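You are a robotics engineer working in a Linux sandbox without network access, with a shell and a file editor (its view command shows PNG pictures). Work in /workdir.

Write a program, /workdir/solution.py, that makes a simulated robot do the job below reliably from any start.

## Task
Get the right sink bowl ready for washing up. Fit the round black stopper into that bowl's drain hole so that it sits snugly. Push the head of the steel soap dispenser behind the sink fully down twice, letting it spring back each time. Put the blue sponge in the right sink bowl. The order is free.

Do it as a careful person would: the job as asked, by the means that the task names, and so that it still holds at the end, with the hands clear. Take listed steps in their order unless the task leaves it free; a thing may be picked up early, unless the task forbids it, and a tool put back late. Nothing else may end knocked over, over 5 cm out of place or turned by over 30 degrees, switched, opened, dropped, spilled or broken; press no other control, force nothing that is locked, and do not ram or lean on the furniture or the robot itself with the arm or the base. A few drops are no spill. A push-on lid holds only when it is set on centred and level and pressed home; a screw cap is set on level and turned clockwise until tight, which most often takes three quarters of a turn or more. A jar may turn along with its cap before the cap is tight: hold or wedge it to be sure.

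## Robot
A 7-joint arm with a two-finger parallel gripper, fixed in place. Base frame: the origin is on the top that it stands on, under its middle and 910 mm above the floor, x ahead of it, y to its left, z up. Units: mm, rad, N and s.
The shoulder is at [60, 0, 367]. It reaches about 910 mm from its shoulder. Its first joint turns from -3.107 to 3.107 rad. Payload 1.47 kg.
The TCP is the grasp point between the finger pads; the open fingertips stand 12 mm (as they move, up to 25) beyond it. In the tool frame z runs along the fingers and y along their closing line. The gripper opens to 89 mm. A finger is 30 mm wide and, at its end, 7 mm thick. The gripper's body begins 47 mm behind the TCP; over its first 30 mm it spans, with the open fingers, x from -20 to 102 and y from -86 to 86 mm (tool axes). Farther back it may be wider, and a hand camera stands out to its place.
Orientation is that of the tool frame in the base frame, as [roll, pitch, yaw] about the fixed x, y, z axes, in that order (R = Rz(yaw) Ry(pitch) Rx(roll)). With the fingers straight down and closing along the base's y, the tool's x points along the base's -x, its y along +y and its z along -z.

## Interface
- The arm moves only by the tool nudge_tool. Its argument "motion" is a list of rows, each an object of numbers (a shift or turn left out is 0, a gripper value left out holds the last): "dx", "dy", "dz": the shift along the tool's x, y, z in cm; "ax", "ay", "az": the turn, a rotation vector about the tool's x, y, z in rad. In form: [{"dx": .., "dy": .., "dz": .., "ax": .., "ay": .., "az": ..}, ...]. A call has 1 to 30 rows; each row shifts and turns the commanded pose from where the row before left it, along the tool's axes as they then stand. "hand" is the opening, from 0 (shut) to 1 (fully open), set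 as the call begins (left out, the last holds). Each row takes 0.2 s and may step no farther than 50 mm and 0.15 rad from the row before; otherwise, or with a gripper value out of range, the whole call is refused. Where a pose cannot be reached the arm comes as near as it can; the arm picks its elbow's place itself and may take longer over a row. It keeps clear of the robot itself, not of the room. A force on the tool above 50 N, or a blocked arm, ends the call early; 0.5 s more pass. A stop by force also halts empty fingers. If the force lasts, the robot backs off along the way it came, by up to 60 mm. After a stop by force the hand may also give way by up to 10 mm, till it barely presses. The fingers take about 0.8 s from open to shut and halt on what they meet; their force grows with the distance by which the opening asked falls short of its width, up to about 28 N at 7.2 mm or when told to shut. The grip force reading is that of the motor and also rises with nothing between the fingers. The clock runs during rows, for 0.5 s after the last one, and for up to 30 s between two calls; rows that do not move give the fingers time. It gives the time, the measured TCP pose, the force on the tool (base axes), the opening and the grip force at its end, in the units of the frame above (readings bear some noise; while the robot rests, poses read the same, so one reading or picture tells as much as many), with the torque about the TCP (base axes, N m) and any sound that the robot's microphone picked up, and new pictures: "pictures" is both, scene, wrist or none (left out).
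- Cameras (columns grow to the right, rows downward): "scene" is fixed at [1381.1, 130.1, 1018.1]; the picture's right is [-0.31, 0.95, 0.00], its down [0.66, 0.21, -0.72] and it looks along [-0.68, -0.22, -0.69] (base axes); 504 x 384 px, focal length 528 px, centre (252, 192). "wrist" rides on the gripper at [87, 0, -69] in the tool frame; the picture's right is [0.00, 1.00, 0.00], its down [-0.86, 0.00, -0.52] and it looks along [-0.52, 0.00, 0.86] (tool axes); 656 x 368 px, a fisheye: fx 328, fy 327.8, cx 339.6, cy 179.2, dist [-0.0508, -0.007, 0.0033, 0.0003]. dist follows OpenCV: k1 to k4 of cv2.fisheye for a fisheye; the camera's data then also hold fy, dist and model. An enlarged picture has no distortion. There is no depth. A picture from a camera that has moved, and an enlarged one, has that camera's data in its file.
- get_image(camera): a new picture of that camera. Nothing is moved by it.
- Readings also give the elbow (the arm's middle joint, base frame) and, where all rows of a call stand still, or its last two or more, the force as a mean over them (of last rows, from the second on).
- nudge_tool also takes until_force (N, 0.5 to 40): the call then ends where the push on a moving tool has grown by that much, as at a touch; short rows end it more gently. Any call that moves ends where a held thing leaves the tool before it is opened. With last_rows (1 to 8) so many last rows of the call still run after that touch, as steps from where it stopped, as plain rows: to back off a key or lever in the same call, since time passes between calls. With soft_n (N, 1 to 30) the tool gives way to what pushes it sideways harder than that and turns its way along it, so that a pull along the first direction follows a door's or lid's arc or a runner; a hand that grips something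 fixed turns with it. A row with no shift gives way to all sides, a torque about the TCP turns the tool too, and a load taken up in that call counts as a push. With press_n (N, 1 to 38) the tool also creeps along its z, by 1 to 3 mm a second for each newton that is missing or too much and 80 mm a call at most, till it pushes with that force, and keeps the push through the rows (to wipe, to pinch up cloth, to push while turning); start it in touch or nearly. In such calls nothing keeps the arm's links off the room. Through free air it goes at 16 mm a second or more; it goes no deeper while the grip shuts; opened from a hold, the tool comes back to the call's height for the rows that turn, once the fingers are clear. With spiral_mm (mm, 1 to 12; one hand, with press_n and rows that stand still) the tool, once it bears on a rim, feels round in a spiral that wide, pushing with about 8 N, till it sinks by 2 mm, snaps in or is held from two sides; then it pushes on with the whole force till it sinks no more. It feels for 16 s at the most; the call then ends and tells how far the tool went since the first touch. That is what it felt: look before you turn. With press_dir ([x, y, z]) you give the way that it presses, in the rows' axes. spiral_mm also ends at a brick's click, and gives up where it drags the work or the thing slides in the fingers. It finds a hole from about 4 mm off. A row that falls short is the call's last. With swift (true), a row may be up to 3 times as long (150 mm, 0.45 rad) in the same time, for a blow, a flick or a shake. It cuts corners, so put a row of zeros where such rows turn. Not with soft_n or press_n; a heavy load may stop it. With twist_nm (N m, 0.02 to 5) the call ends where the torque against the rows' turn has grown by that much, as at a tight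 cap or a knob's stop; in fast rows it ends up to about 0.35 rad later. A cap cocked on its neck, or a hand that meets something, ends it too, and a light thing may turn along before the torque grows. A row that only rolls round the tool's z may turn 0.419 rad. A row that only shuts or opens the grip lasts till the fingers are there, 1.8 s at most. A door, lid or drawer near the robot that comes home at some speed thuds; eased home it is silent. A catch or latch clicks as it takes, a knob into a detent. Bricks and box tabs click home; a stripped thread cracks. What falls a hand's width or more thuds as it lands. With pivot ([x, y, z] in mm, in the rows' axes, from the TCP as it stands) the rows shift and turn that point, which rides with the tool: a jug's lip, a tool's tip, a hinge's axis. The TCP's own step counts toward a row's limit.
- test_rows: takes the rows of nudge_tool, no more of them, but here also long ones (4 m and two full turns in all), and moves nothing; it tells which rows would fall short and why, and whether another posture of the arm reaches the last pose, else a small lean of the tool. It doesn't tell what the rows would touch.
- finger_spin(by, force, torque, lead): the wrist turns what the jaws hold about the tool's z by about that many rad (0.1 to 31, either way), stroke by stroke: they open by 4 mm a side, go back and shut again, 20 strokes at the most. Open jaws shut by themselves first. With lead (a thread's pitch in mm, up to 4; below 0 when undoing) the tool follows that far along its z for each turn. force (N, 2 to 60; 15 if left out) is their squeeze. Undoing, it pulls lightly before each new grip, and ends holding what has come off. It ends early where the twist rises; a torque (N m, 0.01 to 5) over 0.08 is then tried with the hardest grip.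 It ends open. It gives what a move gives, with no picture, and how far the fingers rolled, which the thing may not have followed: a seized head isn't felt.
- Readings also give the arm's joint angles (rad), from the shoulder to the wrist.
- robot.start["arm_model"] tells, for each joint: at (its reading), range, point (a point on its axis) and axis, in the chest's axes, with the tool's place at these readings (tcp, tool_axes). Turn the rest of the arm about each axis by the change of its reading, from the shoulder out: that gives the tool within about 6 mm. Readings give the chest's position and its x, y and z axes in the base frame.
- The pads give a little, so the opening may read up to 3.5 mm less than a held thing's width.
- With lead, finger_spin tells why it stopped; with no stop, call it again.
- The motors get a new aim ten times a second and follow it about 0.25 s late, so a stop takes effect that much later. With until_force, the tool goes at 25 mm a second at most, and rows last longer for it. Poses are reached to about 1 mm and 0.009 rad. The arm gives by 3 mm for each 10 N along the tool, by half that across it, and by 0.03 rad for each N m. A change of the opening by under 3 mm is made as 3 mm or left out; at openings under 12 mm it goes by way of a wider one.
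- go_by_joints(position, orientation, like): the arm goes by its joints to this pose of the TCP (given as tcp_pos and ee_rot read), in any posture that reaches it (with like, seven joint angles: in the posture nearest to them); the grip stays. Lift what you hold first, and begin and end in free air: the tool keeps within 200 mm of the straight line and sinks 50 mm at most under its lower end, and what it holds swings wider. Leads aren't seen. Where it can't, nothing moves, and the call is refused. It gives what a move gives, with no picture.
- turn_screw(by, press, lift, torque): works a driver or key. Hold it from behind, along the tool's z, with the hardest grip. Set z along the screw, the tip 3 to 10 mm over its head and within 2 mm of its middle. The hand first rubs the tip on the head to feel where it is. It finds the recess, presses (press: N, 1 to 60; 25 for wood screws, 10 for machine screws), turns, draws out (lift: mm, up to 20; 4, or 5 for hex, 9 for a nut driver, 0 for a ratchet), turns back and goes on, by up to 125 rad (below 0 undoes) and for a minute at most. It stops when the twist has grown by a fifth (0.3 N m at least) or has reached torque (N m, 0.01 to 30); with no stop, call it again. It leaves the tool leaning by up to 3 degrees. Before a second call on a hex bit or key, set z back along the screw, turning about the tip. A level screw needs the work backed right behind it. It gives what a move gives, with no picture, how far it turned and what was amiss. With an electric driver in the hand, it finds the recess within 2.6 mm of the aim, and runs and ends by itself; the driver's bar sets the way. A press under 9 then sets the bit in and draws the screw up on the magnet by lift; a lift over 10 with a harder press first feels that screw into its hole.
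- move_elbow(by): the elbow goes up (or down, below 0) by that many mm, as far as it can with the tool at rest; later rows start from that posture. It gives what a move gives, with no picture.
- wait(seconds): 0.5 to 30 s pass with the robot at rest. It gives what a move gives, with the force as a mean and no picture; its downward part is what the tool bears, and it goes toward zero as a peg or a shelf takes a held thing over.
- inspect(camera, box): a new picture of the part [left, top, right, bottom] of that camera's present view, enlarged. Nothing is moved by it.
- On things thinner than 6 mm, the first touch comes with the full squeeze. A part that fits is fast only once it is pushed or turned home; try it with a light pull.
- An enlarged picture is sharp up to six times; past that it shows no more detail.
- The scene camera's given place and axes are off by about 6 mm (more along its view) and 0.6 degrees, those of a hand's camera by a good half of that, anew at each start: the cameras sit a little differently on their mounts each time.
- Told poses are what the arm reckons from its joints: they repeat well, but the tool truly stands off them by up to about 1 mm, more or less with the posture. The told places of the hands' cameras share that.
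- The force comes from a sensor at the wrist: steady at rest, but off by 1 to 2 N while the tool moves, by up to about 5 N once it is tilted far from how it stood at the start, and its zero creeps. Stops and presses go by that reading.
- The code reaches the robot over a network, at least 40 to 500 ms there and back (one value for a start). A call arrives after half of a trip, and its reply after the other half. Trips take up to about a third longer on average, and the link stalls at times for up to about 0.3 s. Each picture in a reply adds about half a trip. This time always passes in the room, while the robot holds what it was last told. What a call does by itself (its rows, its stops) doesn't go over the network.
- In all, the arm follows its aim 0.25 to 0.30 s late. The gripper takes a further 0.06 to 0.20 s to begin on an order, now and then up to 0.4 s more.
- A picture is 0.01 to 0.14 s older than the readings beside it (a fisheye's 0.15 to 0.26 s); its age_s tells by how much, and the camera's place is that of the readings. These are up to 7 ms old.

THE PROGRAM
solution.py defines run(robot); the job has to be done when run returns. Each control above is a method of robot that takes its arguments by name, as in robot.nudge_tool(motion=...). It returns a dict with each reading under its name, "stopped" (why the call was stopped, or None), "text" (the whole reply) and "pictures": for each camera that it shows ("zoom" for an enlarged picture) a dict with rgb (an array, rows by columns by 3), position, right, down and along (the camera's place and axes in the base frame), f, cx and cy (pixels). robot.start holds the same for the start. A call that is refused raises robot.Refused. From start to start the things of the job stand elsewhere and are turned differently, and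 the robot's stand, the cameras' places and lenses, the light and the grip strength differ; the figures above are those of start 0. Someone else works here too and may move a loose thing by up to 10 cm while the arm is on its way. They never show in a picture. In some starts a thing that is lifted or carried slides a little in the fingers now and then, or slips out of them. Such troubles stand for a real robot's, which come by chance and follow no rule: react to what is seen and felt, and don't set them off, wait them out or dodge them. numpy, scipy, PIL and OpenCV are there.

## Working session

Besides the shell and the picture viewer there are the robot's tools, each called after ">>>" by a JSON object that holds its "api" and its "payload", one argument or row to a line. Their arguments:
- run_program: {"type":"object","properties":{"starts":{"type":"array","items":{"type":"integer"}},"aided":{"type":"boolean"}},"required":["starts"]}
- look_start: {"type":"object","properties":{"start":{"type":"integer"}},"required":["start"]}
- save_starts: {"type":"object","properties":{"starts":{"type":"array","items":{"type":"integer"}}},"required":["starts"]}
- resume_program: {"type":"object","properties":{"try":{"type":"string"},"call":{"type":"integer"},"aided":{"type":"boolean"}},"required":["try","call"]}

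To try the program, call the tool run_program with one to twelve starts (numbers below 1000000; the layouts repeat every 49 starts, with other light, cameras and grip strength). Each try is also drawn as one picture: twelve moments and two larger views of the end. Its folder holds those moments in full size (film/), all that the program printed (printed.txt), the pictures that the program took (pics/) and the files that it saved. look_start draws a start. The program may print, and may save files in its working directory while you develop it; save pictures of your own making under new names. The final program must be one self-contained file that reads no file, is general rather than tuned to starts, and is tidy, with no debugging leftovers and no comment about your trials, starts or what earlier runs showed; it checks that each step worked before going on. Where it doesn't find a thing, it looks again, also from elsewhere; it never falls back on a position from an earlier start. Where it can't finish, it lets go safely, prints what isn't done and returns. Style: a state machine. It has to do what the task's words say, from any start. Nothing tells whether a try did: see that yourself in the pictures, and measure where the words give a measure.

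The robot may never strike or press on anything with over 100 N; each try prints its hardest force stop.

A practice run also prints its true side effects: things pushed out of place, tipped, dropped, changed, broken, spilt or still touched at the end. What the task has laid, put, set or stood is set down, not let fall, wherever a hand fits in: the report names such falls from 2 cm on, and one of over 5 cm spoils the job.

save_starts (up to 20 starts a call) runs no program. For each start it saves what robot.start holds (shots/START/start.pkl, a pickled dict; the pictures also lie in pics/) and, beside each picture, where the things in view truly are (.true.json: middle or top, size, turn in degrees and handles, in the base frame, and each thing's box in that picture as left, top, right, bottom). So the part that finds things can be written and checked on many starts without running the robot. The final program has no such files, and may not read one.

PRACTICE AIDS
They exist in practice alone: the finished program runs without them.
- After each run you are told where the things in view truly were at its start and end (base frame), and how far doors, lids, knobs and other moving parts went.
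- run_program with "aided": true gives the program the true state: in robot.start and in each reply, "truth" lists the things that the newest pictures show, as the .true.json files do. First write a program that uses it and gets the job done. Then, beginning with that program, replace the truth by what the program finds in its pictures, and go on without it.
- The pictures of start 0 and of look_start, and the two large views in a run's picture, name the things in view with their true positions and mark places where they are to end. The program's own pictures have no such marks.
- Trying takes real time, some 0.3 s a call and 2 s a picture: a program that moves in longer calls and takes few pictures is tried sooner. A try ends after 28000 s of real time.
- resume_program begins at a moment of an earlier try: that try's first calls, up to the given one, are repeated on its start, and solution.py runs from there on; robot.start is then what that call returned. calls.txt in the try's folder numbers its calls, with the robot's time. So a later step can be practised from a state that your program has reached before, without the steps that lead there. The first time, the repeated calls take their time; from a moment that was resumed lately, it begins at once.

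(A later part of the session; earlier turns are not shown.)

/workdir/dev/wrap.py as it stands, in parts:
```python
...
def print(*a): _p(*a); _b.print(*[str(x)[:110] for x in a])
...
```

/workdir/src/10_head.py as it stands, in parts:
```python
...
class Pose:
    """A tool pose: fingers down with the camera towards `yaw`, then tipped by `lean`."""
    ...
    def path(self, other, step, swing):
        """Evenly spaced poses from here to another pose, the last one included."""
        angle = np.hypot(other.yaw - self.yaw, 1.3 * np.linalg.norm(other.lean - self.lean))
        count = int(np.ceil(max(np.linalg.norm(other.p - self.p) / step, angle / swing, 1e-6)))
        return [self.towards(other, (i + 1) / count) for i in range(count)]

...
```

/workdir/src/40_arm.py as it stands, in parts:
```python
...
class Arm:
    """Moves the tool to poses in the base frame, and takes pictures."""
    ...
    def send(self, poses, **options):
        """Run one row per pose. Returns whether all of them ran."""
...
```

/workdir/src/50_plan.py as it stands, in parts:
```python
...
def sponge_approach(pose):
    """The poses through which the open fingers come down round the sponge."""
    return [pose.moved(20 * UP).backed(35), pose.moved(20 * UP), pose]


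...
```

```bash
cd /workdir; cat src/30_vision.py; cat dev/wrap.py; cat build.sh; cat dev/sum.py dev/h.py
```

```text
# ---------------------------------------------------------------- vision

# The middle of a thing's top, its normal, the direction of its length (of the stopper: its
# fin), and the share of each of its outlines that the picture's edges bear out.
Fit = namedtuple("Fit", "centre normal length support")


class View:
    """A picture with its camera, corrected by the camera's shift and turn on its mount."""

    def __init__(self, picture, camera="wrist", mount=np.zeros(6)):
        self.camera = camera
        left, _, right = np.linalg.svd(np.array([picture[k] for k in ("right", "down", "along")]))
        axes = left @ right
        self.origin = np.array(picture["position"], float) + axes.T @ mount[:3]
        self.axes = turn(mount[3:]).T @ axes
        self.focal = np.array([picture["f"], picture.get("fy", picture["f"])], float)
        self.middle = np.array([picture["cx"], picture["cy"]], float)
        self.fisheye = picture["dist"] if picture.get("model") == "fisheye" else None
        self.rgb = np.asarray(picture["rgb"], np.float32)
        self.size = np.array(self.rgb.shape[1::-1])
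        self.grey = gaussian_filter(self.rgb.mean(2), 0.8)
        self.shade = np.log(self.grey + 12)
        red, _, blue = np.moveaxis(gaussian_filter(self.rgb, (1, 1, 0)), 2, 0)
        self.warmth = (red - blue) / (red + blue + 20)      # about -0.4 on the sponge

    def bulge(self, angle):
        return 1 + sum(k * angle ** (2 * i + 2) for i, k in enumerate(self.fisheye))

    def pixels(self, points):
        local = (np.asarray(points, float) - self.origin) @ self.axes.T
        if self.fisheye is None:
            scale = 1 / np.maximum(local[..., 2], 1e-3)
        else:
            radius = np.maximum(np.hypot(local[..., 0], local[..., 1]), 1e-9)
            angle = np.minimum(np.arctan2(radius, local[..., 2]), 1.4)
            scale = angle * self.bulge(angle) / radius
        return self.middle + self.focal * local[..., :2] * scale[..., None]

    def sample(self, image, points):
        """The image's values where the points appear; NaN outside the picture."""
        uv = self.pixels(points) - 0.5
        return map_coordinates(image, [uv[..., 1], uv[..., 0]], order=1, cval=np.nan)

    def onto(self, point, z):
        """Where the line of sight through a point comes to a height."""
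        sight = point - self.origin
        return self.origin + sight * (z - self.origin[2]) / sight[2]

    def box(self, point, radius):
        """The part of the picture that shows a ball, or None if its middle is not in view."""
        uv = self.pixels(point)
        if (uv < 0).any() or (uv > self.size).any():
            return None
        half = max(radius * self.focal[0] / np.linalg.norm(point - self.origin), 12)
        return [int(v) for v in np.r_[np.maximum(uv - half, 0), np.minimum(uv + half, self.size)]]


def grid(centre, half_x, half_y, step, normal=UP):
    """Points of a plane, as rows along y and columns along x."""
    x, y = np.meshgrid(np.arange(-half_x, half_x + 1e-6, step), np.arange(-half_y, half_y + 1e-6, step))
    return centre + np.stack([x, y, 0 * x], -1) @ turn(tipping(normal)).T


def edge_field(plan, faint):
    """The edges of a plan view as complex numbers, of size 1 where they are well over `faint`."""
    dy, dx = np.gradient(gaussian_filter(plan, 0.8))
    slope = np.nan_to_num(dx + 1j * dy)
    return slope / np.hypot(np.abs(slope), faint)


def outline_scores(edges, step, outline, angle=0.0, signed=True):
    """How well the edges fit an outline about each pixel; a signed one is darker inside."""
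    reach = step * (int((np.hypot(outline.half_x, outline.half_y) + outline.radius) / step) + 3)
    patch = grid(np.zeros(3), reach, reach, step) @ turn(angle * UP)
    distance = beyond(patch, *outline[:3]) / step
    dy, dx = np.gradient(distance)
    weight = np.exp(-distance ** 2 / 1.3)
    power = 1 if signed else 2
    field = edges ** power
    kernel = weight / weight.sum() * np.exp(1j * power * np.arctan2(dy, dx))
    return sum(cv2.filter2D(np.float32(part(field)), -1, np.float32(part(kernel)),
                            borderType=cv2.BORDER_CONSTANT) for part in (np.real, np.imag))


def ring_scores(view, points, step, ring, normal=UP, faint=0.03, signed=True):
    """How well a ring of a thing fits, for the thing's top at each point of a grid."""
    plan = view.sample(view.shade, points + ring.height * normal)
    return outline_scores(edge_field(plan, faint), step, ring, signed=signed)


def peaks(scores, least, count):
    """The indices of the best local maxima of a score map."""
    tops = np.argwhere((scores == maximum_filter(scores, 15)) & (scores >= least))
    return sorted(map(tuple, tops), key=lambda top: -scores[top])[:count]


def fit_outlines(view, image, centre, frame, outlines, slack, widths=(3.0, 2.0, 1.2, 0.8)):
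    """Fit a thing's outlines to the edges near them; `slack` is the tilt to be expected."""
    directions = heading(np.arange(96) * 2 * np.pi / 96)
    state = np.r_[centre, np.zeros(3)]

    def axes(values):
        return frame @ turn(values[3:])

    def edge_rays(outline, width):
        half = np.array([outline.half_x, outline.half_y, 0])
        outside = directions * (1.3 * half + outline.radius)
        core = np.clip(outside, -half, half)
        radii = outline.radius + np.arange(-width - 0.5, width + 0.55, 0.1)
        spokes = core[:, None] + unit(outside - core)[:, None] * radii[:, None] + outline.height * UP
        spokes = state[:3] + spokes @ axes(state).T
        rise = gaussian_filter1d(view.sample(image, spokes), 2.0, axis=1, order=1)
        best = np.nan_to_num(rise).argmax(1)
        seen = np.isfinite(rise).all(1) & (best > 2) & (best < len(radii) - 3)
        return spokes[np.arange(len(spokes)), best][seen] - view.origin

    def misses(values, rays):
        eye = (view.origin - values[:3]) @ axes(values)
        local = [ray @ axes(values) for ray in rays]
        return [beyond(eye + ray * ((outline.height - eye[2]) / ray[:, 2:]), *outline[:3])
                for outline, ray in zip(outlines, local)]

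    support = [0.0] * len(outlines)
    for width in widths:
        rays = [edge_rays(outline, width) for outline in outlines]
        if sum(len(ray) for ray in rays) < 20:
            support = [0.0] * len(outlines)
            break
        state = least_squares(
            lambda values: np.r_[np.concatenate(misses(values, rays)) / (0.25 * width),
                                 values[3:] / (slack, slack, 1.0)],
            state, loss="cauchy", x_scale=[1, 1, 1, 0.02, 0.02, 0.02]).x
        support = [float((np.abs(miss) < 0.44 * width).sum()) / len(directions)
                   for miss in misses(state, rays)]
    return Fit(state[:3], axes(state)[:, 2], axes(state)[:, 0], support)


def spot_drains(view):
    """Candidates for the drain: a black hole in a bright flange, down at a bowl's floor."""
    points = grid(np.array([600.0, -150.0, FLANGE_TOP]), 450, 400, 2.0)
    hole, flange = (ring_scores(view, points, 2.0, ring) for ring in (DRAIN_HOLE, DRAIN_FLANGE))
    return [points[top] for top in peaks(0.6 * hole - 0.4 * flange, 0.55, 3)]


def measure_drain(view, guess):
    points = grid(guess, 90, 90, 1.0)
    for top in peaks(ring_scores(view, points, 1.0, DRAIN_HOLE, faint=0.1), 0.3, 1):
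        fit = fit_outlines(view, view.grey, points[top], np.eye(3), [DRAIN_HOLE], 0.01)
        if fit.support[0] > 0.6:
            return fit
    return None


def calibrate(sightings):
    """The drain's place and the camera's mounting error, from (view, fit) of the drain."""
    def misfits(values):
        drain, shift, twist = values[:3], values[3:6], turn(values[6:] / 1000)
        misses = [[(drain[2] - FLANGE_TOP) / 0.7], shift / (3, 3, 5), values[6:] / 5]
        for view, fit in sightings:
            local = view.axes @ (fit.centre - view.origin)
            seen = view.origin + view.axes.T @ (shift + twist @ local)
            normal = view.axes.T @ twist @ view.axes @ fit.normal
            misses += [(seen - drain) / 0.45, normal[:2] / 0.002]
        return np.concatenate(misses)

    start = np.r_[sightings[0][1].centre, np.zeros(6)]
    values = least_squares(misfits, start, loss="soft_l1").x
    return values[:3], np.r_[values[3:6], values[6:] / 1000]


def surfaces(room, height, step):
    """Grids at a height over the counter and over the right bowl's floor, and where they hold."""
    counter = grid(room.spot(0, 20, height), 460, 340, step)
    floor = grid(at_height(room.middle, BOWL_FLOOR + height), 210, 210, step)
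    return (counter, room.inside_bowl(counter) < 10), (floor, room.inside_bowl(floor) > 15)


def spot_stoppers(view, room):
    """Places where the stopper may lie, the likeliest first."""
    found = []
    for points, valid in surfaces(room, STOPPER_HEIGHT, 2.0):
        scores = valid * sum(ring_scores(view, points, 2.0, ring) for ring in STOPPER_RINGS) / 2
        found += [(scores[top], points[top]) for top in peaks(scores, 0.3, 3)]
    return [point for _, point in sorted(found, key=lambda peak: -peak[0])]


def measure_rim(view, guess, reach, normal=UP):
    """The stopper's rim and cup, sought within `reach` of a guess; None if nothing fits at all."""
    points = grid(guess, 50 + reach, 50 + reach, 1.0, normal)
    scores = sum(ring_scores(view, points, 1.0, ring, normal) for ring in STOPPER_RINGS)
    near = np.linalg.norm(points - guess, axis=2) <= reach
    fits = [fit_outlines(view, view.shade, points[top], turn(tipping(normal)), STOPPER_RINGS, 0.05)
            for top in peaks(scores * near, 0.2, 2)]
    return max(fits, key=lambda fit: sum(fit.support), default=None)


def fin_direction(view, fit):
    """The direction of the straight fin across the stopper's cup, and how clearly it shows."""
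    frame = turn(tipping(fit.normal))
    angles = np.radians(np.arange(180.0))
    along, across = np.linspace(-20, 20, 80), np.linspace(-2.6, 2.6, 27)
    local = (heading(angles)[:, None, None] * along[:, None, None]
             + heading(angles + np.pi / 2)[:, None, None] * across[:, None])
    strips = view.sample(view.shade, fit.centre + (local - FIN_DEPTH * UP) @ frame.T)
    sideways = np.nan_to_num(gaussian_filter(strips, (0, 1.5, 1.2), order=(0, 0, 1))) / 0.2
    lengthways = np.nan_to_num(gaussian_filter(strips, (0, 0.6, 1.2), order=(0, 1, 0))) / 0.5
    straight = sideways / np.sqrt(sideways ** 2 + 4 * lengthways ** 2 + 0.04 ** 2)
    pieces = (straight.reshape(len(angles), 5, -1, len(across)).mean(2) ** 2).mean(2)
    scores = gaussian_filter1d(np.exp(np.log(pieces + 0.01).mean(1)), 1.5, mode="wrap")
    best = int(scores.argmax())
    rival = np.roll(scores, -best)[20:-20].max()
    return frame @ heading(angles[best]), float(scores[best] / rival)


def measure_stopper(view, guess, reach=25):
    """The upright stopper with its fin's direction, or None if it is not near the guess."""
    fit = measure_rim(view, guess, reach)
    if fit is None or min(fit.support) < 0.5:
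        return None
    fin, clarity = fin_direction(view, fit)
    if clarity < 1.5:
        return None
    sight = view.origin - fit.centre
    centre = fit.centre + RIM_THICKNESS * at_height(sight, 0.0) / sight[2]
    return Fit(centre, UP if fit.normal[2] > np.cos(0.035) else fit.normal, fin, fit.support)


def measure_pump(views, middle, half):
    """The top of the pump's head: a small circle at the same place and height in every view."""
    found = []
    for rise in np.arange(-6.0, 6.1, 2.0) if len(views) > 1 else [0.0]:
        points = grid(middle + rise * UP, half[0], half[1], 0.5)
        each = [ring_scores(view, points, 0.5, PUMP_HEAD, faint=0.02, signed=False) for view in views]
        scores = (np.mean(each, 0) + np.min(each, 0)) / 2
        found += [(scores[top], points[top]) for top in peaks(scores, 0.3, 1)]
    return max(found, key=lambda peak: peak[0])[1] if found else None


def sponge_peaks(view, points, valid):
    """Places of a 2 mm grid with a blue top of the sponge's outline, as (score, point, angle)."""
    plan = view.sample(view.warmth, points)
    edges, angles = edge_field(plan, 0.02), np.arange(36) * np.pi / 36
    scores = np.array([outline_scores(edges, 2.0, SPONGE_TOP, angle) for angle in angles])
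    best = scores.max(0) * (valid & (cv2.blur(np.float32(plan < -0.16), (21, 21)) > 0.7))
    return [(best[top], points[top], angles[scores.argmax(0)[top]]) for top in peaks(best, 0.25, 2)]


def spot_sponges(view, room):
    """Places where the sponge may lie, the likeliest first."""
    found = [peak for points, valid in surfaces(room, SPONGE_HEIGHT, 2.0)
             for peak in sponge_peaks(view, points, valid)]
    return [point for _, point, _ in sorted(found, key=lambda peak: -peak[0])]


def measure_sponge(view, guess):
    """The sponge's top, or None if it is not near the guess."""
    fits = [fit_outlines(view, view.warmth, point, turn(angle * UP), [SPONGE_TOP], 0.1, (8, 5, 3, 2))
            for _, point, angle in sponge_peaks(view, grid(guess, 130, 130, 2.0), True)]
    return max((fit for fit in fits if fit.support[0] > 0.55), key=lambda fit: fit.support, default=None)

# ======== development logging (not part of the final program)
import json as _json, builtins as _b, traceback as _tb
np.set_printoptions(suppress=True, precision=1, linewidth=200)
_L = []
def _p(*a): _L.append(' '.join(str(x) for x in a))
def print(*a): _p(*a); _b.print(*[str(x)[:110] for x in a])
def _f(x):
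    if isinstance(x, tuple) and hasattr(x, '_fields'): return type(x).__name__+'('+' '.join(_f(v) for v in x)+')'
    if isinstance(x, Pose): return 'Pose(%s yaw %.2f lean %s)' % (x.p, x.yaw, np.array2string(x.lean[:2], precision=2))
    if isinstance(x, (list, tuple)): return '['+' '.join(_f(v) for v in x)+']'
    if isinstance(x, np.ndarray): return np.array2string(x, precision=2 if np.abs(x).max() <= 1.01 else 1)
    if isinstance(x, float): return '%.2f' % x
    return str(x)
_S = {'truth': {}, 'n': 0, 'state': '', 'clock': 0, 'pics': []}
def _log(name, show=lambda r: r):
    if name not in globals(): return
    fn = globals()[name]
    def w(*a, **k):
        r = fn(*a, **k); _p('    ', name, '#%d' % _S['n'], _f(show(r))); return r
    globals()[name] = w
for _n in ('spot_stoppers','spot_sponges','measure_rim','measure_stopper','measure_pump','plan_sponge_grip','plan_sponge_rest','plan_sponge_drag','plan_stopper_drag','measure_sponge','measure_underside'): _log(_n)
_log('calibrate', lambda r: (r[0], r[1][:3], r[1][3:]*1000)); _log('fin_direction', lambda r: r[1])
class _R:
    def __init__(s, r): s.r = r; s.start = r.start; s.Refused = r.Refused
    def __getattr__(s, n):
        fn = getattr(s.r, n)
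        def w(**k):
            k = _fault(s.r, n, k)
            d = fn(**k); _S['n'] += 1; _S['clock'] = d.get('clock', _S['clock'])
            if n == 'nudge_tool' and (d['stopped'] or _S['state'] in ('press_pump',) or len(k) > 1 and len(k['motion']) < 6):
                _p('       #%d' % _S['n'], d['tcp_pos'], 'F', d['contact_force'], 'gap', d['finger_gap'], d['finger_force'], *['%s=%.2f' % (a, b) for a, b in k.items() if a not in ('motion', 'press_dir')], (d['stopped'] or '')[:46])
            for t in d.get('truth') or []:
                if t['name'] in ('sink stopper', 'scrub sponge'):
                    key = [t['centre'], t.get('yaw'), t.get('tilt'), t.get('corners') and np.array(t['corners']).astype(int).tolist()]
                    if _S['truth'].get(t['name'], [0])[:3] != key[:3]: _p('     TRUE', t['name'][5:], *[str(v).replace(' ', '') for v in key if v is not None])
                    _S['truth'][t['name']] = key
            for c, pic in (d.get('pictures') or {}).items():
                _S['pics'].append(dict(n=_S['n'], state=_S['state'], cam=c, position=[float(v) for v in pic['position']], f=float(pic['f']), cx=float(pic['cx']), truth=dict(_S['truth']), mount=_S['job'].arm.mount.tolist()))
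            if 'sound' in d.get('text', ''): _p('       SOUND', [l for l in d['text'].split('\n') if 'sound' in l])
            return d
        return w
def _fault(r, n, k): return k
def _state(name):
    fn = getattr(Job, name)
    def w(self, *a):
        _S['state'] = name; _p('==', name, 't=%.0f' % _S['clock'], '#%d' % _S['n']); return fn(self, *a)
    setattr(Job, name, w)
for _n in [n for n in vars(Job) if n.split('_')[0] in ('find','grip','drag','carry','seat','check','press','lay','recover','withdraw','right','turn','nudge','centre','topple','flip') and n != 'check_hold']: _state(_n)
def run(robot):
    try:
        _S['job'] = Job(_R(robot)); _S['job'].run()
    except Exception:
        _p(_tb.format_exc()); raise
    finally:
        open('log.txt', 'w').write('\n'.join(_L) + '\n'); _json.dump(_S['pics'], open('meta.json', 'w'))
#!/bin/bash
cd /workdir; cat src/*.py > solution.py
for f in "$@"; do cat dev/$f.py >> solution.py; done
python3 -m py_compile solution.py
import sys,glob,re
# short summary of runs: states and true positions
for run in sorted(glob.glob('/workdir/runs/%s_*'%sys.argv[1])):
    L=open(run+'/log.txt').read().split('\n'); out=[]
    for l in L:
        if l.startswith('== '): out.append(l.split()[1].replace('stopper','St').replace('sponge','Sp').replace('pump','P'))
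        elif l and not l.startswith(' '): out.append('<<'+l[:75]+'>>')
    print(run.split('/')[-1],' '.join(out).replace('find_P press_P check_P press_P check_P','PUMP').replace('find_St grip_St carry_St seat_St press_St check_St','STOPPER').replace('find_Sp grip_Sp carry_Sp check_Sp','SPONGE').replace('<<Done: the stopper is seated, the pump pressed twice, the sponge in the bowl>>','DONE'))
import sys, json, glob, pickle, os
src=''.join(open(f).read() for f in sorted(glob.glob('/workdir/src/*.py')))
exec(compile(src,'sol','exec'))
np.set_printoptions(suppress=True,precision=2,linewidth=170)
def P(f):
    if f.endswith('.pkl'): return pickle.load(open(f,'rb'))['pic']
    f=f[:-4] if f.endswith('.png') else f
    d=json.load(open(f+'.json')); d['rgb']=cv2.imread(f+'.png')[:,:,::-1]; return d
def TR(s):
    T={}
    for c in('scene','wrist'):
        for t in json.load(open(f'/workdir/shots/{s}/pics/000_{c}.true.json'))['things']: T[t['name']]=t
    return T
```

```bash
cd /workdir; python3 dev/sum.py 013; ls runs/013_start7 runs/013_start7/film | head -40
```

```text
013_start1 find_drain find_St grip_St <<grip_stopper: the stopper is not between the fingers>> recover STOPPER PUMP SPONGE check_St withdraw DONE
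013_start2 find_drain STOPPER PUMP SPONGE check_St withdraw DONE
013_start3 find_drain find_St grip_St drag_St STOPPER PUMP SPONGE check_St centre_St press_St check_St withdraw DONE
013_start4 find_drain STOPPER centre_St press_St check_St PUMP SPONGE check_St withdraw DONE
013_start41 find_drain STOPPER PUMP SPONGE check_St withdraw DONE
013_start5 find_drain STOPPER centre_St press_St check_St PUMP SPONGE check_St withdraw DONE
013_start7 find_drain find_St grip_St drag_St find_St grip_St carry_St <<carry_stopper: a move was cut short (stopped in row 6: the held thing left >> recover STOPPER PUMP find_Sp grip_Sp carry_Sp <<carry_sponge: a move was cut short (stopped in row 8: the held thing left t>> recover find_Sp grip_Sp carry_Sp <<carry_sponge: the sponge is not between the fingers>> recover find_Sp grip_Sp <<grip_sponge: a move was cut short (stopped in row 4: the arm was blocked; t>> recover find_Sp grip_Sp <<grip_sponge: the fingers met something on their way round the sponge>> recover <<recover: a move was cut short (stopped in row 2: the arm was blocked (hand >> find_Sp grip_Sp <<grip_sponge: the fingers met something on their way round the sponge>> recover <<recover: a move was cut short (stopped in row 3: the arm was blocked; the c>> find_Sp grip_Sp <<grip_sponge: the fingers met something on their way round the sponge>> recover <<recover: a move was cut short (stopped in row 4: the arm was blocked; the c>> find_Sp grip_Sp <<grip_sponge: the fingers met something on their way round the sponge>> recover <<recover: a move was cut short (stopped in row 3: the arm was blocked; the c>> find_Sp grip_Sp <<grip_sponge: a move was cut short (stopped in row 3: the arm was blocked; t>> recover <<recover: a move was cut short (stopped in row 3: the arm was blocked; the c>>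 SPONGE check_St withdraw DONE
013_start9 find_drain STOPPER PUMP SPONGE check_St withdraw DONE
runs/013_start7:
calls.txt
film
film.png
log.txt
meta.json
pics
printed.txt
solution.py

runs/013_start7/film:
00_0s.png
01_23s.png
02_48s.png
03_72s.png
04_95s.png
05_120s.png
06_156s.png
07_197s.png
08_244s.png
09_305s.png
10_377s.png
11_444s.png
```

```bash
cd /workdir; awk '/== find_sponge/{f=1} f' runs/013_start7/log.txt | cut -c1-230 | head -150
```

```text
== find_sponge t=231 #116
       #117 [620.0, -364.8, 349.2] F [-0.2, 0.5, -0.2] gap 88.8 0.0 hand=1.00 
     spot_sponges #118 [[ 775. -389.   20.]]
     measure_sponge #121 Fit([ 778.1 -390.2   21. ] [-0.02 -0.03  1.  ] [0.   1.   0.03] [0.94])
== grip_sponge t=239 #121
     plan_sponge_grip #121 SpongeGrip(Pose([ 776.1 -358.1   28.8] yaw -1.12 lean [-0.68 -0.33]) -28 0.75 0.45)
     measure_sponge #123 Fit([ 778.3 -388.3   20. ] [-0.02  0.01  1.  ] [-0.    1.   -0.01] [0.95])
       #125 [777.1, -357.3, 29.5] F [-0.4, 0.7, 0.6] gap 88.8 0.1 until_force=5.00 
       #126 [777.0, -357.3, 30.7] F [-1.1, 1.3, 2.4] gap 49.9 3.3 hand=0.54 
     TRUE  sponge [784.0,-394.0,10.0] [[751,-445,5],[816,-448,13],[807,-346,0],[751,-342,8]]
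     TRUE  sponge [785.0,-395.0,16.0] [[752,-445,21],[818,-448,19],[817,-352,13],[752,-343,9]]
== carry_sponge t=253 #127
     plan_sponge_rest #127 [Pose([ 716.7 -103.2 -195.9] yaw -0.60 lean [-0.17 -0.25]) [ 733. -129. -204.]]
       #128 [731.5, -229.9, 58.2] F [0.2, 0.5, -0.1] gap 47.6 0.1 stopped in row 8: the held thing left the tool
     TRUE  sponge [761.0,-120.0,-213.0] [[716,-163,-212],[820,-140,-218],[806,-77,-215],[702,-100,-212]]
carry_sponge: a move was cut short (stopped in row 8: the held thing left the tool; the commanded pose is now the measured one)
== recover t=257 #128
       #130 [731.3, -230.2, 58.3] F [-0.1, 0.5, -0.1] gap 82.3 0.1 hand=0.92 
== find_sponge t=263 #131
     spot_sponges #133 [[ 761. -120. -204.] [ 795. -122. -204.]]
       #134 [735.6, -124.2, -1.7] F [-0.2, 0.3, 0.0] gap 88.3 0.1 hand=1.00 
     measure_sponge #136 Fit([ 760.6 -122.9 -194.7] [ 0.16 -0.06  0.99] [ 0.95  0.28 -0.13] [0.74])
== grip_sponge t=269 #136
     plan_sponge_grip #136 SpongeGrip(Pose([ 737.7 -128.3 -190.7] yaw 0.29 lean [ 0.13 -0.43]) -20 0.45 0.00)
     measure_sponge #138 Fit([ 758.  -119.  -201.9] [-0.03  0.05  1.  ] [0.98 0.22 0.01] [0.90])
       #140 [738.4, -128.4, -190.6] F [0.1, 0.3, 0.3] gap 88.3 0.1 until_force=5.00 
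       #141 [739.0, -128.8, -188.7] F [-1.0, 0.4, 3.0] gap 49.9 3.7 hand=0.54 
     TRUE  sponge [764.0,-122.0,-213.0] [[722,-166,-221],[824,-140,-217],[808,-78,-220],[707,-103,-221]]
     TRUE  sponge [763.0,-121.0,-207.0] [[721,-167,-208],[822,-140,-215],[806,-76,-206],[705,-103,-206]]
== carry_sponge t=283 #142
     plan_sponge_rest #142 [Pose([ 708.6 -104.7 -195.5] yaw -0.79 lean [-0.25 -0.25]) [ 725. -121. -204.]]
     TRUE  sponge [728.0,-128.0,-209.0] [[739,-189,-219],[788,-145,-207],[717,-68,-208],[668,-112,-208]]
       #144 [712.8, -112.0, -173.7] F [-0.2, 0.4, 0.1] gap 48.8 1.0 until_force=10.00 stopped in row 3: the arm was blocked; the com
     TRUE  sponge [731.0,-128.0,-209.0] [[742,-189,-218],[791,-145,-207],[720,-68,-207],[671,-112,-208]]
carry_sponge: the sponge is not between the fingers
== recover t=289 #144
       #146 [712.7, -111.9, -173.7] F [-0.1, 0.3, 0.2] gap 82.1 0.0 hand=0.92 
     TRUE  sponge [728.0,-127.0,-214.0] [[736,-188,-212],[786,-148,-212],[719,-66,-212],[669,-106,-212]]
== find_sponge t=295 #147
     spot_sponges #149 [[ 727. -126. -204.]]
       #150 [734.6, -133.8, -0.3] F [-0.2, 0.5, -0.3] gap 88.8 0.1 hand=1.00 
     measure_sponge #152 Fit([ 728.4 -129.9 -199.5] [-0.   -0.16  0.99] [-0.63  0.77  0.12] [0.80])
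== grip_sponge t=301 #152
     plan_sponge_grip #152 SpongeGrip(Pose([ 724.9 -125.8 -195. ] yaw -0.89 lean [-0.35 -0.28]) 0 0.45 0.00)
     measure_sponge #154 Fit([ 725.2 -125.6 -203.5] [-0.02 -0.05  1.  ] [-0.63  0.77  0.03] [0.90])
       #155 [727.2, -124.5, -163.4] F [-0.2, 0.5, 0.0] gap 88.8 0.1 stopped in row 4: the arm was blocked; the com
grip_sponge: a move was cut short (stopped in row 4: the arm was blocked; the commanded pose is now the measured one)
== recover t=307 #155
== find_sponge t=311 #157
     spot_sponges #159 [[ 727. -126. -204.]]
       #160 [733.8, -134.3, 0.4] F [0.0, 0.3, 0.1] gap 88.8 0.1 hand=1.00 
     measure_sponge #162 Fit([ 728.4 -130.  -200. ] [-0.01 -0.18  0.98] [-0.63  0.77  0.14] [0.83])
== grip_sponge t=316 #162
     plan_sponge_grip #162 SpongeGrip(Pose([ 725.1 -126.  -195. ] yaw -0.89 lean [-0.35 -0.28]) 0 0.45 0.00)
     measure_sponge #164 Fit([ 724.8 -125.6 -203.6] [-0.03 -0.06  1.  ] [-0.63  0.77  0.02] [0.89])
       #166 [727.0, -131.0, -178.2] F [-0.1, 0.2, 0.0] gap 88.8 0.1 until_force=5.00 stopped in row 4: the force on the tool change
grip_sponge: the fingers met something on their way round the sponge
== recover t=325 #166
       #168 [726.1, -130.6, -175.1] F [-0.1, 0.2, -0.2] gap 88.8 0.1 stopped in row 2: the arm was blocked (hand on
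recover: a move was cut short (stopped in row 2: the arm was blocked (hand on something outside); the commanded pose is now the measured one)
== find_sponge t=328 #168
     spot_sponges #170 [[ 727. -128. -204.]]
       #171 [733.2, -136.9, -1.3] F [0.0, 0.3, 0.1] gap 88.8 0.0 hand=1.00 
     measure_sponge #173 Fit([ 728.5 -130.1 -200.4] [ 0.02 -0.18  0.98] [-0.63  0.76  0.15] [0.82])
== grip_sponge t=334 #173
     plan_sponge_grip #173 SpongeGrip(Pose([ 725.2 -126.2 -195. ] yaw -0.88 lean [-0.35 -0.29]) 0 0.45 0.00)
     measure_sponge #175 Fit([ 725.  -125.7 -203.2] [-0.03 -0.06  1.  ] [-0.63  0.77  0.03] [0.91])
       #177 [729.2, -129.5, -179.6] F [-0.1, 0.1, -0.2] gap 88.8 0.0 until_force=5.00 stopped in row 5: the arm was blocked; the com
grip_sponge: the fingers met something on their way round the sponge
== recover t=342 #177
       #179 [726.7, -129.3, -175.6] F [0.0, 0.4, -0.3] gap 88.8 0.1 stopped in row 3: the arm was blocked; the com
recover: a move was cut short (stopped in row 3: the arm was blocked; the commanded pose is now the measured one)
== find_sponge t=346 #179
     spot_sponges #181 [[ 727. -126. -204.]]
       #182 [733.7, -134.8, -1.7] F [0.1, 0.1, 0.0] gap 88.8 0.0 hand=1.00 
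     measure_sponge #184 Fit([ 728.4 -130.1 -200.2] [ 0.   -0.18  0.98] [-0.63  0.77  0.14] [0.82])
== grip_sponge t=351 #184
     plan_sponge_grip #184 SpongeGrip(Pose([ 725.1 -126.1 -195. ] yaw -0.88 lean [-0.35 -0.29]) 0 0.45 0.00)
     measure_sponge #186 Fit([ 725.1 -125.6 -203.1] [-0.03 -0.05  1.  ] [-0.63  0.77  0.02] [0.90])
       #188 [725.3, -129.9, -181.0] F [0.0, 0.2, 0.0] gap 88.8 0.0 until_force=5.00 stopped in row 4: the force on the tool change
grip_sponge: the fingers met something on their way round the sponge
== recover t=360 #188
       #190 [724.9, -122.8, -166.6] F [-0.1, 0.1, -0.1] gap 88.8 0.1 stopped in row 4: the arm was blocked; the com
recover: a move was cut short (stopped in row 4: the arm was blocked; the commanded pose is now the measured one)
== find_sponge t=363 #190
     spot_sponges #192 [[ 727. -126. -204.]]
       #193 [733.4, -134.7, -0.4] F [0.2, 0.3, -0.1] gap 88.8 0.1 hand=1.00 
     measure_sponge #195 Fit([ 728.3 -130.1 -200.3] [ 0.   -0.18  0.98] [-0.63  0.77  0.14] [0.82])
== grip_sponge t=369 #195
     plan_sponge_grip #195 SpongeGrip(Pose([ 725.1 -126.2 -195. ] yaw -0.88 lean [-0.35 -0.29]) 0 0.45 0.00)
     measure_sponge #197 Fit([ 725.1 -125.8 -203.6] [-0.02 -0.05  1.  ] [-0.63  0.77  0.03] [0.90])
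       #199 [724.1, -129.3, -182.9] F [-0.5, 1.4, -0.6] gap 88.8 0.1 until_force=5.00 stopped in row 4: the force on the tool change
grip_sponge: the fingers met something on their way round the sponge
== recover t=377 #199
       #201 [723.7, -126.7, -175.9] F [0.1, 0.5, -0.1] gap 88.8 0.0 stopped in row 3: the arm was blocked; the com
recover: a move was cut short (stopped in row 3: the arm was blocked; the commanded pose is now the measured one)
== find_sponge t=381 #201
     spot_sponges #203 [[ 727. -126. -204.]]
       #204 [734.0, -134.2, -0.3] F [0.0, 0.3, -0.1] gap 88.8 0.0 hand=1.00 
     measure_sponge #206 Fit([ 728.5 -130.2 -199.7] [-0.01 -0.18  0.98] [-0.63  0.77  0.13] [0.83])
== grip_sponge t=386 #206
     plan_sponge_grip #206 SpongeGrip(Pose([ 725.1 -126.1 -195. ] yaw -0.89 lean [-0.35 -0.28]) 0 0.45 0.00)
     measure_sponge #208 Fit([ 725.2 -125.4 -203.7] [-0.02 -0.05  1.  ] [-0.63  0.77  0.03] [0.90])
       #210 [725.0, -128.4, -191.6] F [-0.1, 0.6, -0.1] gap 88.8 0.1 until_force=5.00 stopped in row 6: the force on the tool change
       #211 [725.1, -129.0, -189.4] F [-0.7, 1.0, 4.1] gap 49.7 3.5 hand=0.54 
     TRUE  sponge [727.0,-130.0,-214.0] [[735,-191,-222],[786,-150,-216],[719,-68,-220],[668,-110,-220]]
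       #212 [725.2, -128.4, -184.5] F [-0.4, 0.4, 1.2] gap 49.2 2.7 stopped in row 3: the arm was blocked; the com
     TRUE  sponge [728.0,-130.0,-213.0] [[735,-191,-220],[786,-149,-221],[720,-68,-220],[669,-110,-219]]
grip_sponge: a move was cut short (stopped in row 3: the arm was blocked; the commanded pose is now the measured one)
== recover t=399 #212
     TRUE  sponge [727.0,-130.0,-213.0] [[735,-191,-220],[786,-149,-221],[720,-68,-220],[669,-110,-219]]
       #214 [730.0, -126.6, -190.0] F [-1.1, 0.0, 4.2] gap 49.7 3.2 until_force=6.00 stopped in row 4: the force on the tool change
     TRUE  sponge [731.0,-129.0,-214.0] [[740,-190,-221],[790,-148,-217],[723,-67,-221],[672,-109,-220]]
       #215 [730.3, -126.4, -189.7] F [0.0, 0.4, -0.2] gap 82.3 0.1 hand=0.92 
     TRUE  sponge [732.0,-127.0,-214.0] [[741,-189,-212],[791,-148,-212],[723,-66,-212],[674,-107,-212]]
       #216 [724.5, -129.1, -184.3] F [0.1, 0.3, -0.1] gap 82.3 0.1 stopped in row 3: the arm was blocked; the com
recover: a move was cut short (stopped in row 3: the arm was blocked; the commanded pose is now the measured one)
== find_sponge t=407 #216
     spot_sponges #218 [[ 731. -128. -204.]]
       #219 [737.2, -136.3, -0.4] F [0.2, 0.2, -0.1] gap 88.8 0.0 hand=1.00 
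     measure_sponge #221 Fit([ 733.  -130.5 -199.2] [ 0.   -0.16  0.99] [-0.63  0.77  0.13] [0.80])
== grip_sponge t=412 #221
     plan_sponge_grip #221 SpongeGrip(Pose([ 712.5 -105.5 -195.9] yaw -0.88 lean [-0.23 -0.19]) -28 0.30 0.00)
       #222 [705.7, -97.5, -142.7] F [0.0, 0.3, -0.1] gap 88.8 0.0 hand=1.00 
     measure_sponge #223 Fit([ 729.4 -125.5 -202.9] [-0.02 -0.04  1.  ] [-0.63  0.78  0.02] [0.86])
       #225 [712.7, -106.3, -195.1] F [0.0, 0.1, 0.0] gap 88.8 0.1 until_force=5.00 
       #226 [714.4, -104.6, -192.4] F [-0.6, 0.7, 3.8] gap 49.7 5.2 hand=0.54 
     TRUE  sponge [734.0,-127.0,-214.0] [[743,-189,-222],[793,-147,-212],[723,-68,-222],[678,-106,-222]]
     TRUE  sponge [732.0,-128.0,-206.0] [[741,-190,-210],[792,-148,-209],[722,-68,-210],[676,-108,-210]]
== carry_sponge t=425 #227
     plan_sponge_rest #227 [Pose([ 703.2  -99.3 -195.9] yaw -0.79 lean [-0.21 -0.21]) [ 725. -121. -204.]]
     TRUE  sponge [726.0,-120.0,-205.0] [[740,-181,-209],[787,-134,-208],[710,-62,-210],[667,-105,-210]]
       #229 [705.7, -100.4, -186.8] F [-0.2, 0.6, 1.7] gap 49.2 3.8 until_force=10.00 stopped in row 5: the arm was blocked; the com
     TRUE  sponge [727.0,-121.0,-213.0] [[742,-181,-222],[788,-135,-221],[712,-62,-218],[669,-106,-217]]
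       #230 [705.9, -100.2, -186.6] F [0.0, 0.4, 0.0] gap 82.1 0.1 hand=0.92 
     TRUE  sponge [726.0,-119.0,-214.0] [[741,-179,-212],[787,-133,-212],[711,-59,-212],[666,-105,-212]]
== check_sponge t=433 #231
       #232 [733.4, -128.6, 0.6] F [0.2, 0.7, 0.3] gap 88.8 0.1 hand=1.00 
     measure_sponge #234 Fit([ 727.1 -122.2 -200.1] [ 0.03 -0.17  0.98] [-0.7   0.69  0.14] [0.83])
== check_stopper t=435 #234
       #235 [650.3, -195.1, -102.5] F [-0.1, 0.4, -0.4] gap 88.8 0.0 hand=1.00 
     measure_rim #237 Fit([ 669.7 -200.9 -222.2] [ 0.01 -0.    1.  ] [ 1.   -0.   -0.01] [0.82 0.97])
     fin_direction #237 3.52
     measure_stopper #237 Fit([ 670.6 -201.1 -222.2] [0. 0. 1.] [-0.95  0.33  0.01] [0.82 0.97])
== withdraw t=438 #237
Done: the stopper is seated, the pump pressed twice, the sponge in the bowl.
```

```bash
cd /workdir; cut -c1-200 runs/013_start1/log.txt | head -50; grep -n "blocked" runs/013_start7/calls.txt | cut -c1-400 | head -5; head -3 runs/013_start7/calls.txt | cut -c1-300
```

```text
     TRUE stopper [605.0,80.0,9.0] 102.0 0
     TRUE  sponge [681.0,-392.0,10.0] [[649,-445,13],[713,-444,13],[713,-338,13],[649,-338,18]]
== find_drain t=8 #2
       #17 [568.2, -193.3, -85.2] F [0.1, 0.0, 0.1] gap 88.9 0.1 hand=1.00 
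     calibrate #19 [[ 571.3 -203.  -223.3] [ 3.7 -2.7 -1.9] [-0.4  0.5 -1.1]]
== find_stopper t=28 #19
     spot_stoppers #21 [[607.3  79.   15.5] [ 569.3 -190.  -208.5] [ 459.3 -399.    15.5] [959.3  -5.   15.5] [ 531.3 -286.  -208.5] [ 511.3 -264.  -208.5]]
     measure_rim #22 Fit([607.3  77.7  10.9] [0.01 0.03 1.  ] [ 1.   -0.01 -0.01] [0.95 0.67])
     measure_rim #25 Fit([604.7  79.3  15.9] [ 0. -0.  1.] [ 1. -0. -0.] [0.96 0.96])
     fin_direction #25 3.37
     measure_stopper #25 Fit([605.9  79.4  15.9] [0. 0. 1.] [ 0.98  0.21 -0.  ] [0.96 0.96])
== grip_stopper t=39 #25
       #26 [605.5, 78.8, 74.0] F [0.1, 0.0, 0.3] gap 8.0 0.1 hand=0.10 
     measure_rim #28 Fit([604.3  79.1  17. ] [-0.01 -0.    1.  ] [1.   0.   0.01] [0.73 0.91])
     TRUE stopper [672.0,67.0,9.0] 101.0 0
       #30 [605.9, 79.4, 25.3] F [0.4, -0.3, 0.4] gap 8.0 0.1 until_force=3.50 stopped in row 16: the force on the tool chang
       #31 [605.8, 79.3, 25.3] F [0.3, -0.3, 0.3] gap 0.0 17.2 hand=0.00 
grip_stopper: the stopper is not between the fingers
== recover t=50 #31
       #33 [605.8, 79.4, 25.4] F [0.6, -0.1, 0.5] gap 9.9 0.1 hand=0.10 
== find_stopper t=56 #34
     spot_stoppers #36 [[671.3  67.   15.5] [ 579.3 -190.  -208.5] [ 421.3 -413.    15.5] [ 469.3 -383.    15.5] [ 551.3 -284.  -208.5] [ 529.3 -284.  -208.5]]
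     measure_rim #37 Fit([672.   65.6  12.9] [0.01 0.   1.  ] [ 1.    0.   -0.01] [0.93 0.84])
       #38 [652.2, 63.9, 131.3] F [0.1, -0.3, 0.2] gap 88.9 0.1 hand=1.00 
     measure_rim #40 Fit([671.3  66.4  15.6] [ 0. -0.  1.] [ 1.  0. -0.] [0.96 0.95])
     fin_direction #40 3.87
     measure_stopper #40 Fit([672.4  66.5  15.6] [0. 0. 1.] [ 0.98  0.21 -0.  ] [0.96 0.95])
== grip_stopper t=61 #40
       #41 [672.2, 66.6, 74.7] F [0.1, -0.2, 0.1] gap 8.0 0.0 hand=0.10 
     measure_rim #43 Fit([671.1  66.1  16.8] [-0.01 -0.    1.  ] [ 1.   -0.    0.01] [0.83 0.91])
       #45 [672.6, 66.1, 29.2] F [0.2, -0.1, 0.9] gap 8.0 0.0 until_force=3.50 stopped in row 15: the force on the tool chang
     TRUE stopper [672.0,67.0,8.0] 101.0 0
       #46 [672.6, 66.2, 29.1] F [-0.1, 0.1, 0.1] gap 2.7 17.6 hand=0.00 
     TRUE stopper [672.0,67.0,9.0] 102.0 0
     TRUE stopper [672.0,68.0,29.0] 102.0 0
== carry_stopper t=73 #47
     TRUE stopper [570.0,-201.0,-206.0] 102.0 0
== seat_stopper t=80 #48
     TRUE stopper [570.0,-201.0,-210.0] 102.0 0
     TRUE stopper [571.0,-202.0,-210.0] 102.0 0
       #51 [571.5, -203.3, -207.8] F [0.8, -0.1, 0.8] gap 2.7 18.1 until_force=5.00 stopped in row 16: the force on the tool chang
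     TRUE stopper [572.0,-202.0,-228.0] 102.0 0
== press_stopper t=86 #51
       #52 [571.7, -203.8, -207.9] F [-0.3, 0.0, 1.1] gap 2.7 18.7 until_force=16.00 stopped in row 11: the force on the tool chang
       #53 [570.8, -203.3, -207.6] F [0.4, -0.3, 0.1] gap 8.0 0.1 hand=0.10 
     TRUE stopper [571.0,-202.0,-229.0] 102.0 0
     TRUE stopper [571.0,-202.0,-228.0] 102.0 0
== check_stopper t=92 #54
     measure_rim #57 Fit([ 570.5 -202.4 -221.4] [ 0. -0.  1.] [ 1. -0. -0.] [0.88 0.99])
     fin_direction #57 2.59
1 6.8 s nudge_tool
2 11.8 s nudge_tool
3 17.9 s go_by_joints
```

View /workdir/runs/013_start7/film/10_377s.png

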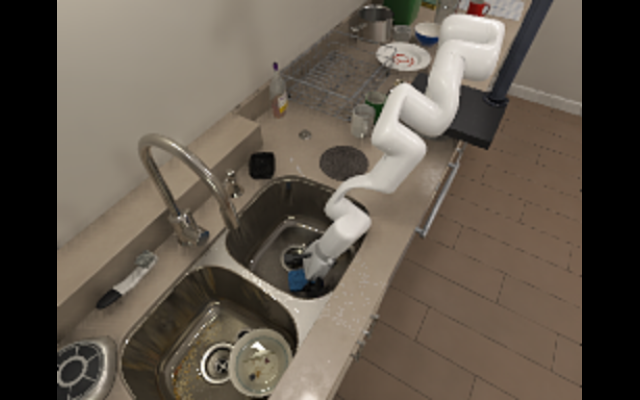

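```bash
cd /workdir; cat runs/013_start7/printed.txt | cut -c1-200 | tail -20; ls runs/013_start7/pics | tail -40 | tr '\n' ' '; python3 - <<'E'
import pickle,glob
d=pickle.load(open('shots/7/start.pkl','rb'))
print(d.keys()); print(d['arm_model']); print(d['text'][:1500])
E
```

```text
carry_stopper: a move was cut short (stopped in row 6: the held thing left the tool; the commanded pose is now
carry_sponge: a move was cut short (stopped in row 8: the held thing left the tool; the commanded pose is now 
carry_sponge: the sponge is not between the fingers
grip_sponge: a move was cut short (stopped in row 4: the arm was blocked; the commanded pose is now the measur
grip_sponge: the fingers met something on their way round the sponge
recover: a move was cut short (stopped in row 2: the arm was blocked (hand on something outside); the commande
grip_sponge: the fingers met something on their way round the sponge
recover: a move was cut short (stopped in row 3: the arm was blocked; the commanded pose is now the measured o
grip_sponge: the fingers met something on their way round the sponge
recover: a move was cut short (stopped in row 4: the arm was blocked; the commanded pose is now the measured o
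grip_sponge: the fingers met something on their way round the sponge
recover: a move was cut short (stopped in row 3: the arm was blocked; the commanded pose is now the measured o
grip_sponge: a move was cut short (stopped in row 3: the arm was blocked; the commanded pose is now the measur
recover: a move was cut short (stopped in row 3: the arm was blocked; the commanded pose is now the measured o
Done: the stopper is seated, the pump pressed twice, the sponge in the bowl.
219_wrist.json 219_wrist.png 221_wrist.json 221_wrist.png 222_zoom.json 222_zoom.png 224_wrist.json 224_wrist.png 231_wrist.json 231_wrist.png 233_wrist.json 233_wrist.png 234_zoom.json 234_zoom.png 236_wrist.json 236_wrist.png 243_wrist.json 243_wrist.png 245_wrist.json 245_wrist.png 246_zoom.json 246_zoom.png 248_wrist.json 248_wrist.png 259_wrist.json 259_wrist.png 261_wrist.json 261_wrist.png 262_zoom.json 262_zoom.png 264_wrist.json 264_wrist.png 275_wrist.json 275_wrist.png 276_zoom.json 276_zoom.png 278_wrist.json 278_wrist.png 279_zoom.json 279_zoom.png dict_keys(['stopped', 'text', 'clock', 'tcp_pos', 'ee_rot', 'contact_force', 'moment', 'finger_gap', 'finger_force', 'joint angles', 'elbow', 'chest position', 'chest axes', 'pictures', 'arm_model'])
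{'at': [1.59017, -0.61994, -1.09764, 2.03924, -0.55065, 1.44042, -2.47907], 'range': [[-3.05433, 3.05433], [-2.02458, 2.05949], [-3.05433, 3.05433], [-0.05236, 3.15905], [-3.05433, 3.05433], [-1.65806, 3.10669], [-3.05433, 3.05433]], 'point': [[60.0, 0.0, 0.0], [60.0, 0.0, 0.0], [63.3, -170.2, 238.5], [109.7, -149.8, 252.4], [409.4, 32.0, 273.0], [409.4, 32.0, 273.0], [469.4, 78.4, 175.9]], 'axis': [[0.0, 0.0, 1.0], [-0.9998, -0.0194, 0.0], [0.0113, -0.5809, 0.8139], [-0.4696, 0.7155, 0.5172], [0.7826, 0.6085, -0.1312], [-0.614, 0.7893, -0.0017], [0.0001, -0.0021, -1.0]], 'slides': [False, False, False, False, False, False, False], 'tcp': [469.4, 78.1, 26.1], 'tool_axes': [[-1.0, 0.0015, -0.0001], [0.0015, 1.0, -0.0021], [0.0001, -0.0021, -1.0]]}
clock: 0.0
tcp_pos: [469.2, 77.8, 393.1]
ee_rot: [-3.14, 0.0, 3.14]
contact_force: [0.0, 0.0, 0.0]
moment: [0.0, 0.0, 0.0]
finger_gap: 88.8
finger_force: 0.1
joint angles: [1.59, -0.62, -1.098, 2.039, -0.55, 1.44, -2.478]
elbow: [110.0, -150.1, 619.0]
chest position: [0.1, 0.0, 366.8]
chest axes: [[1.0, -0.0004, 0.0], [0.0004, 1.0, 0.0], [0.0, 0.0, 1.0]]
```

```bash
cd /workdir; awk '$2>280 && $2<335' runs/013_start7/calls.txt | tr '\n' ';'; ls dev; ls runs
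```

```text
141 281.1 s nudge_tool;142 283.4 s nudge_tool;143 287.8 s nudge_tool;144 289.2 s nudge_tool;145 291.2 s wait;146 293.4 s nudge_tool;147 295.2 s nudge_tool;148 297.7 s nudge_tool;149 298.2 s get_image;150 300.9 s nudge_tool;151 301.4 s get_image;152 302.1 s inspect;153 304.7 s nudge_tool;154 305.2 s get_image;155 307.3 s nudge_tool;156 309.2 s wait;157 311.1 s nudge_tool;158 313.3 s nudge_tool;159 313.8 s get_image;160 316.5 s nudge_tool;161 316.9 s get_image;162 317.7 s inspect;163 320.3 s nudge_tool;164 321.0 s get_image;165 323.1 s nudge_tool;166 324.9 s nudge_tool;167 326.8 s wait;168 328.2 s nudge_tool;169 330.6 s nudge_tool;170 331.1 s get_image;171 333.8 s nudge_tool;172 334.3 s get_image;an.py
base.py
e1.py
e2.py
e3.py
e4.py
e5.py
ev1.py
h.py
mont.py
sum.py
wrap.py
002_start1
005_start6
006_start6
007_start6
008_start6
009_start6
010_start6
011_start0
012_start12
012_start15
012_start20
012_start3
012_start37
012_start41
012_start7
012_start9
013_start1
013_start2
013_start3
013_start4
013_start41
013_start5
013_start7
013_start9
```

```bash
cd /workdir; cat > dev/x1.py <<'E'
def run(robot):
    arm = Arm(robot); L=[]
    def show(d): L.append(str((d['tcp_pos'], d['contact_force'], d['joint angles'], d['elbow'], d['stopped'])))
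    show(robot.start)
    goal = Pose([724.9,-125.8,-195.], -0.89, [-0.35,-0.28,0])
    _, above, pose = sponge_approach(goal)
    nt = robot.nudge_tool
    class R:
        def nudge_tool(s, **k):
            d = nt(**k); show(d); 
            if d['stopped']: L.append(d['text'][:700])
            return d
    arm.robot = R()
    for p in arm.aim.path(above, 8, 0.1) + above.path(pose, 5, 0.1):
        arm.send([p, p])
    d = robot.get_image(camera='scene'); 
    open('log.txt','w').write('\n'.join(L))
E
./build.sh x1
```

```text
(no output)
```

>>> {"api": "resume_program", "payload": {
  "try": "013_start7",
  "call": 154,
  "aided": true
}}

```text
start 7: the program ran to its end; ended at 319 s after 10 calls; force stops 0; side effects: none; picture: runs/014_start7/film.png
truly, at the start (base frame, mm): sink stopper middle [858.0, 77.0, 9.0], turned -158.0 degrees; disposer mouth top [671.0, -202.0, -238.0], turned 180.0 degrees; soap pump middle [685.0, -421.0, 81.0], slid to -0.0 (shut 0.0, open 14.0); scrub sponge middle [781.0, -392.0, 10.0]; right sink bowl top [677.0, -176.0, -224.0], turned 180.0 degrees
truly, at the end (base frame, mm): sink stopper middle [673.0, -203.0, -228.0], turned -109.0 degrees; disposer mouth top [671.0, -202.0, -238.0], turned 180.0 degrees; soap pump middle [685.0, -421.0, 81.0], slid to -0.0 (shut 0.0, open 14.0); scrub sponge middle [728.0, -127.0, -214.0]; strainer basket middle [982.0, -180.0, -212.0], turned 180.0 degrees; white bowl middle [1014.0, -88.0, -187.0], turned 180.0 degrees; right sink cupboard door middle [619.0, 89.0, -415.0], turned to 0.0 degrees (shut 0.0, open 100.0); tap heat knob middle [873.0, -374.0, 50.0], turned to 0.0 degrees (shut 0.0, open 60.0); soap pump collar middle [669.0,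 -426.0, 49.0], turned to 0.0 degrees (shut 0.0, open 70.0); soap dish middle [542.0, -412.0, 10.0], turned 180.0 degrees; left sink cupboard door middle [973.0, 89.0, -415.0], turned to 0.0 degrees (shut 0.0, open 88.0); round trivet middle [376.0, -188.0, 3.0], turned 180.0 degrees; tap lever middle [873.0, -366.0, 122.0], turned to 0.0 degrees (shut 0.0, open 30.0)
truly, parts that move: soap pump slides from 0 (shut) to 14 (open) mm: -0 at the start, -0 to 14 on the way, -0 at the end; tap spout turns from -50 (shut) to 50 (open) degrees: 0 at the start, 0 to 0 on the way, 0 at the end; tap lever turns from 0 (shut) to 30 (open) degrees: 0 at the start, 0 to 0 on the way, 0 at the end; soap pump collar turns from 0 (shut) to 70 (open) degrees: 0 at the start, 0 to 0 on the way, 0 at the end; tap heat knob turns from 0 (shut) to 60 (open) degrees: 0 at the start, 0 to 0 on the way, 0 at the end; disposer button slides from 0 (shut) to 6 (open) mm: -0 at the start, -0 to -0 on the way, -0 at the end; disposer plate turns from 0 (shut) to 360 (open) degrees: 0 at the start, 0 to 0 on the way, 0 at the end; right sink cupboard door turns from 0 (shut) to 100 (open) degrees: 0 at the start, 0 to 0 on the way, 0 at the end
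```

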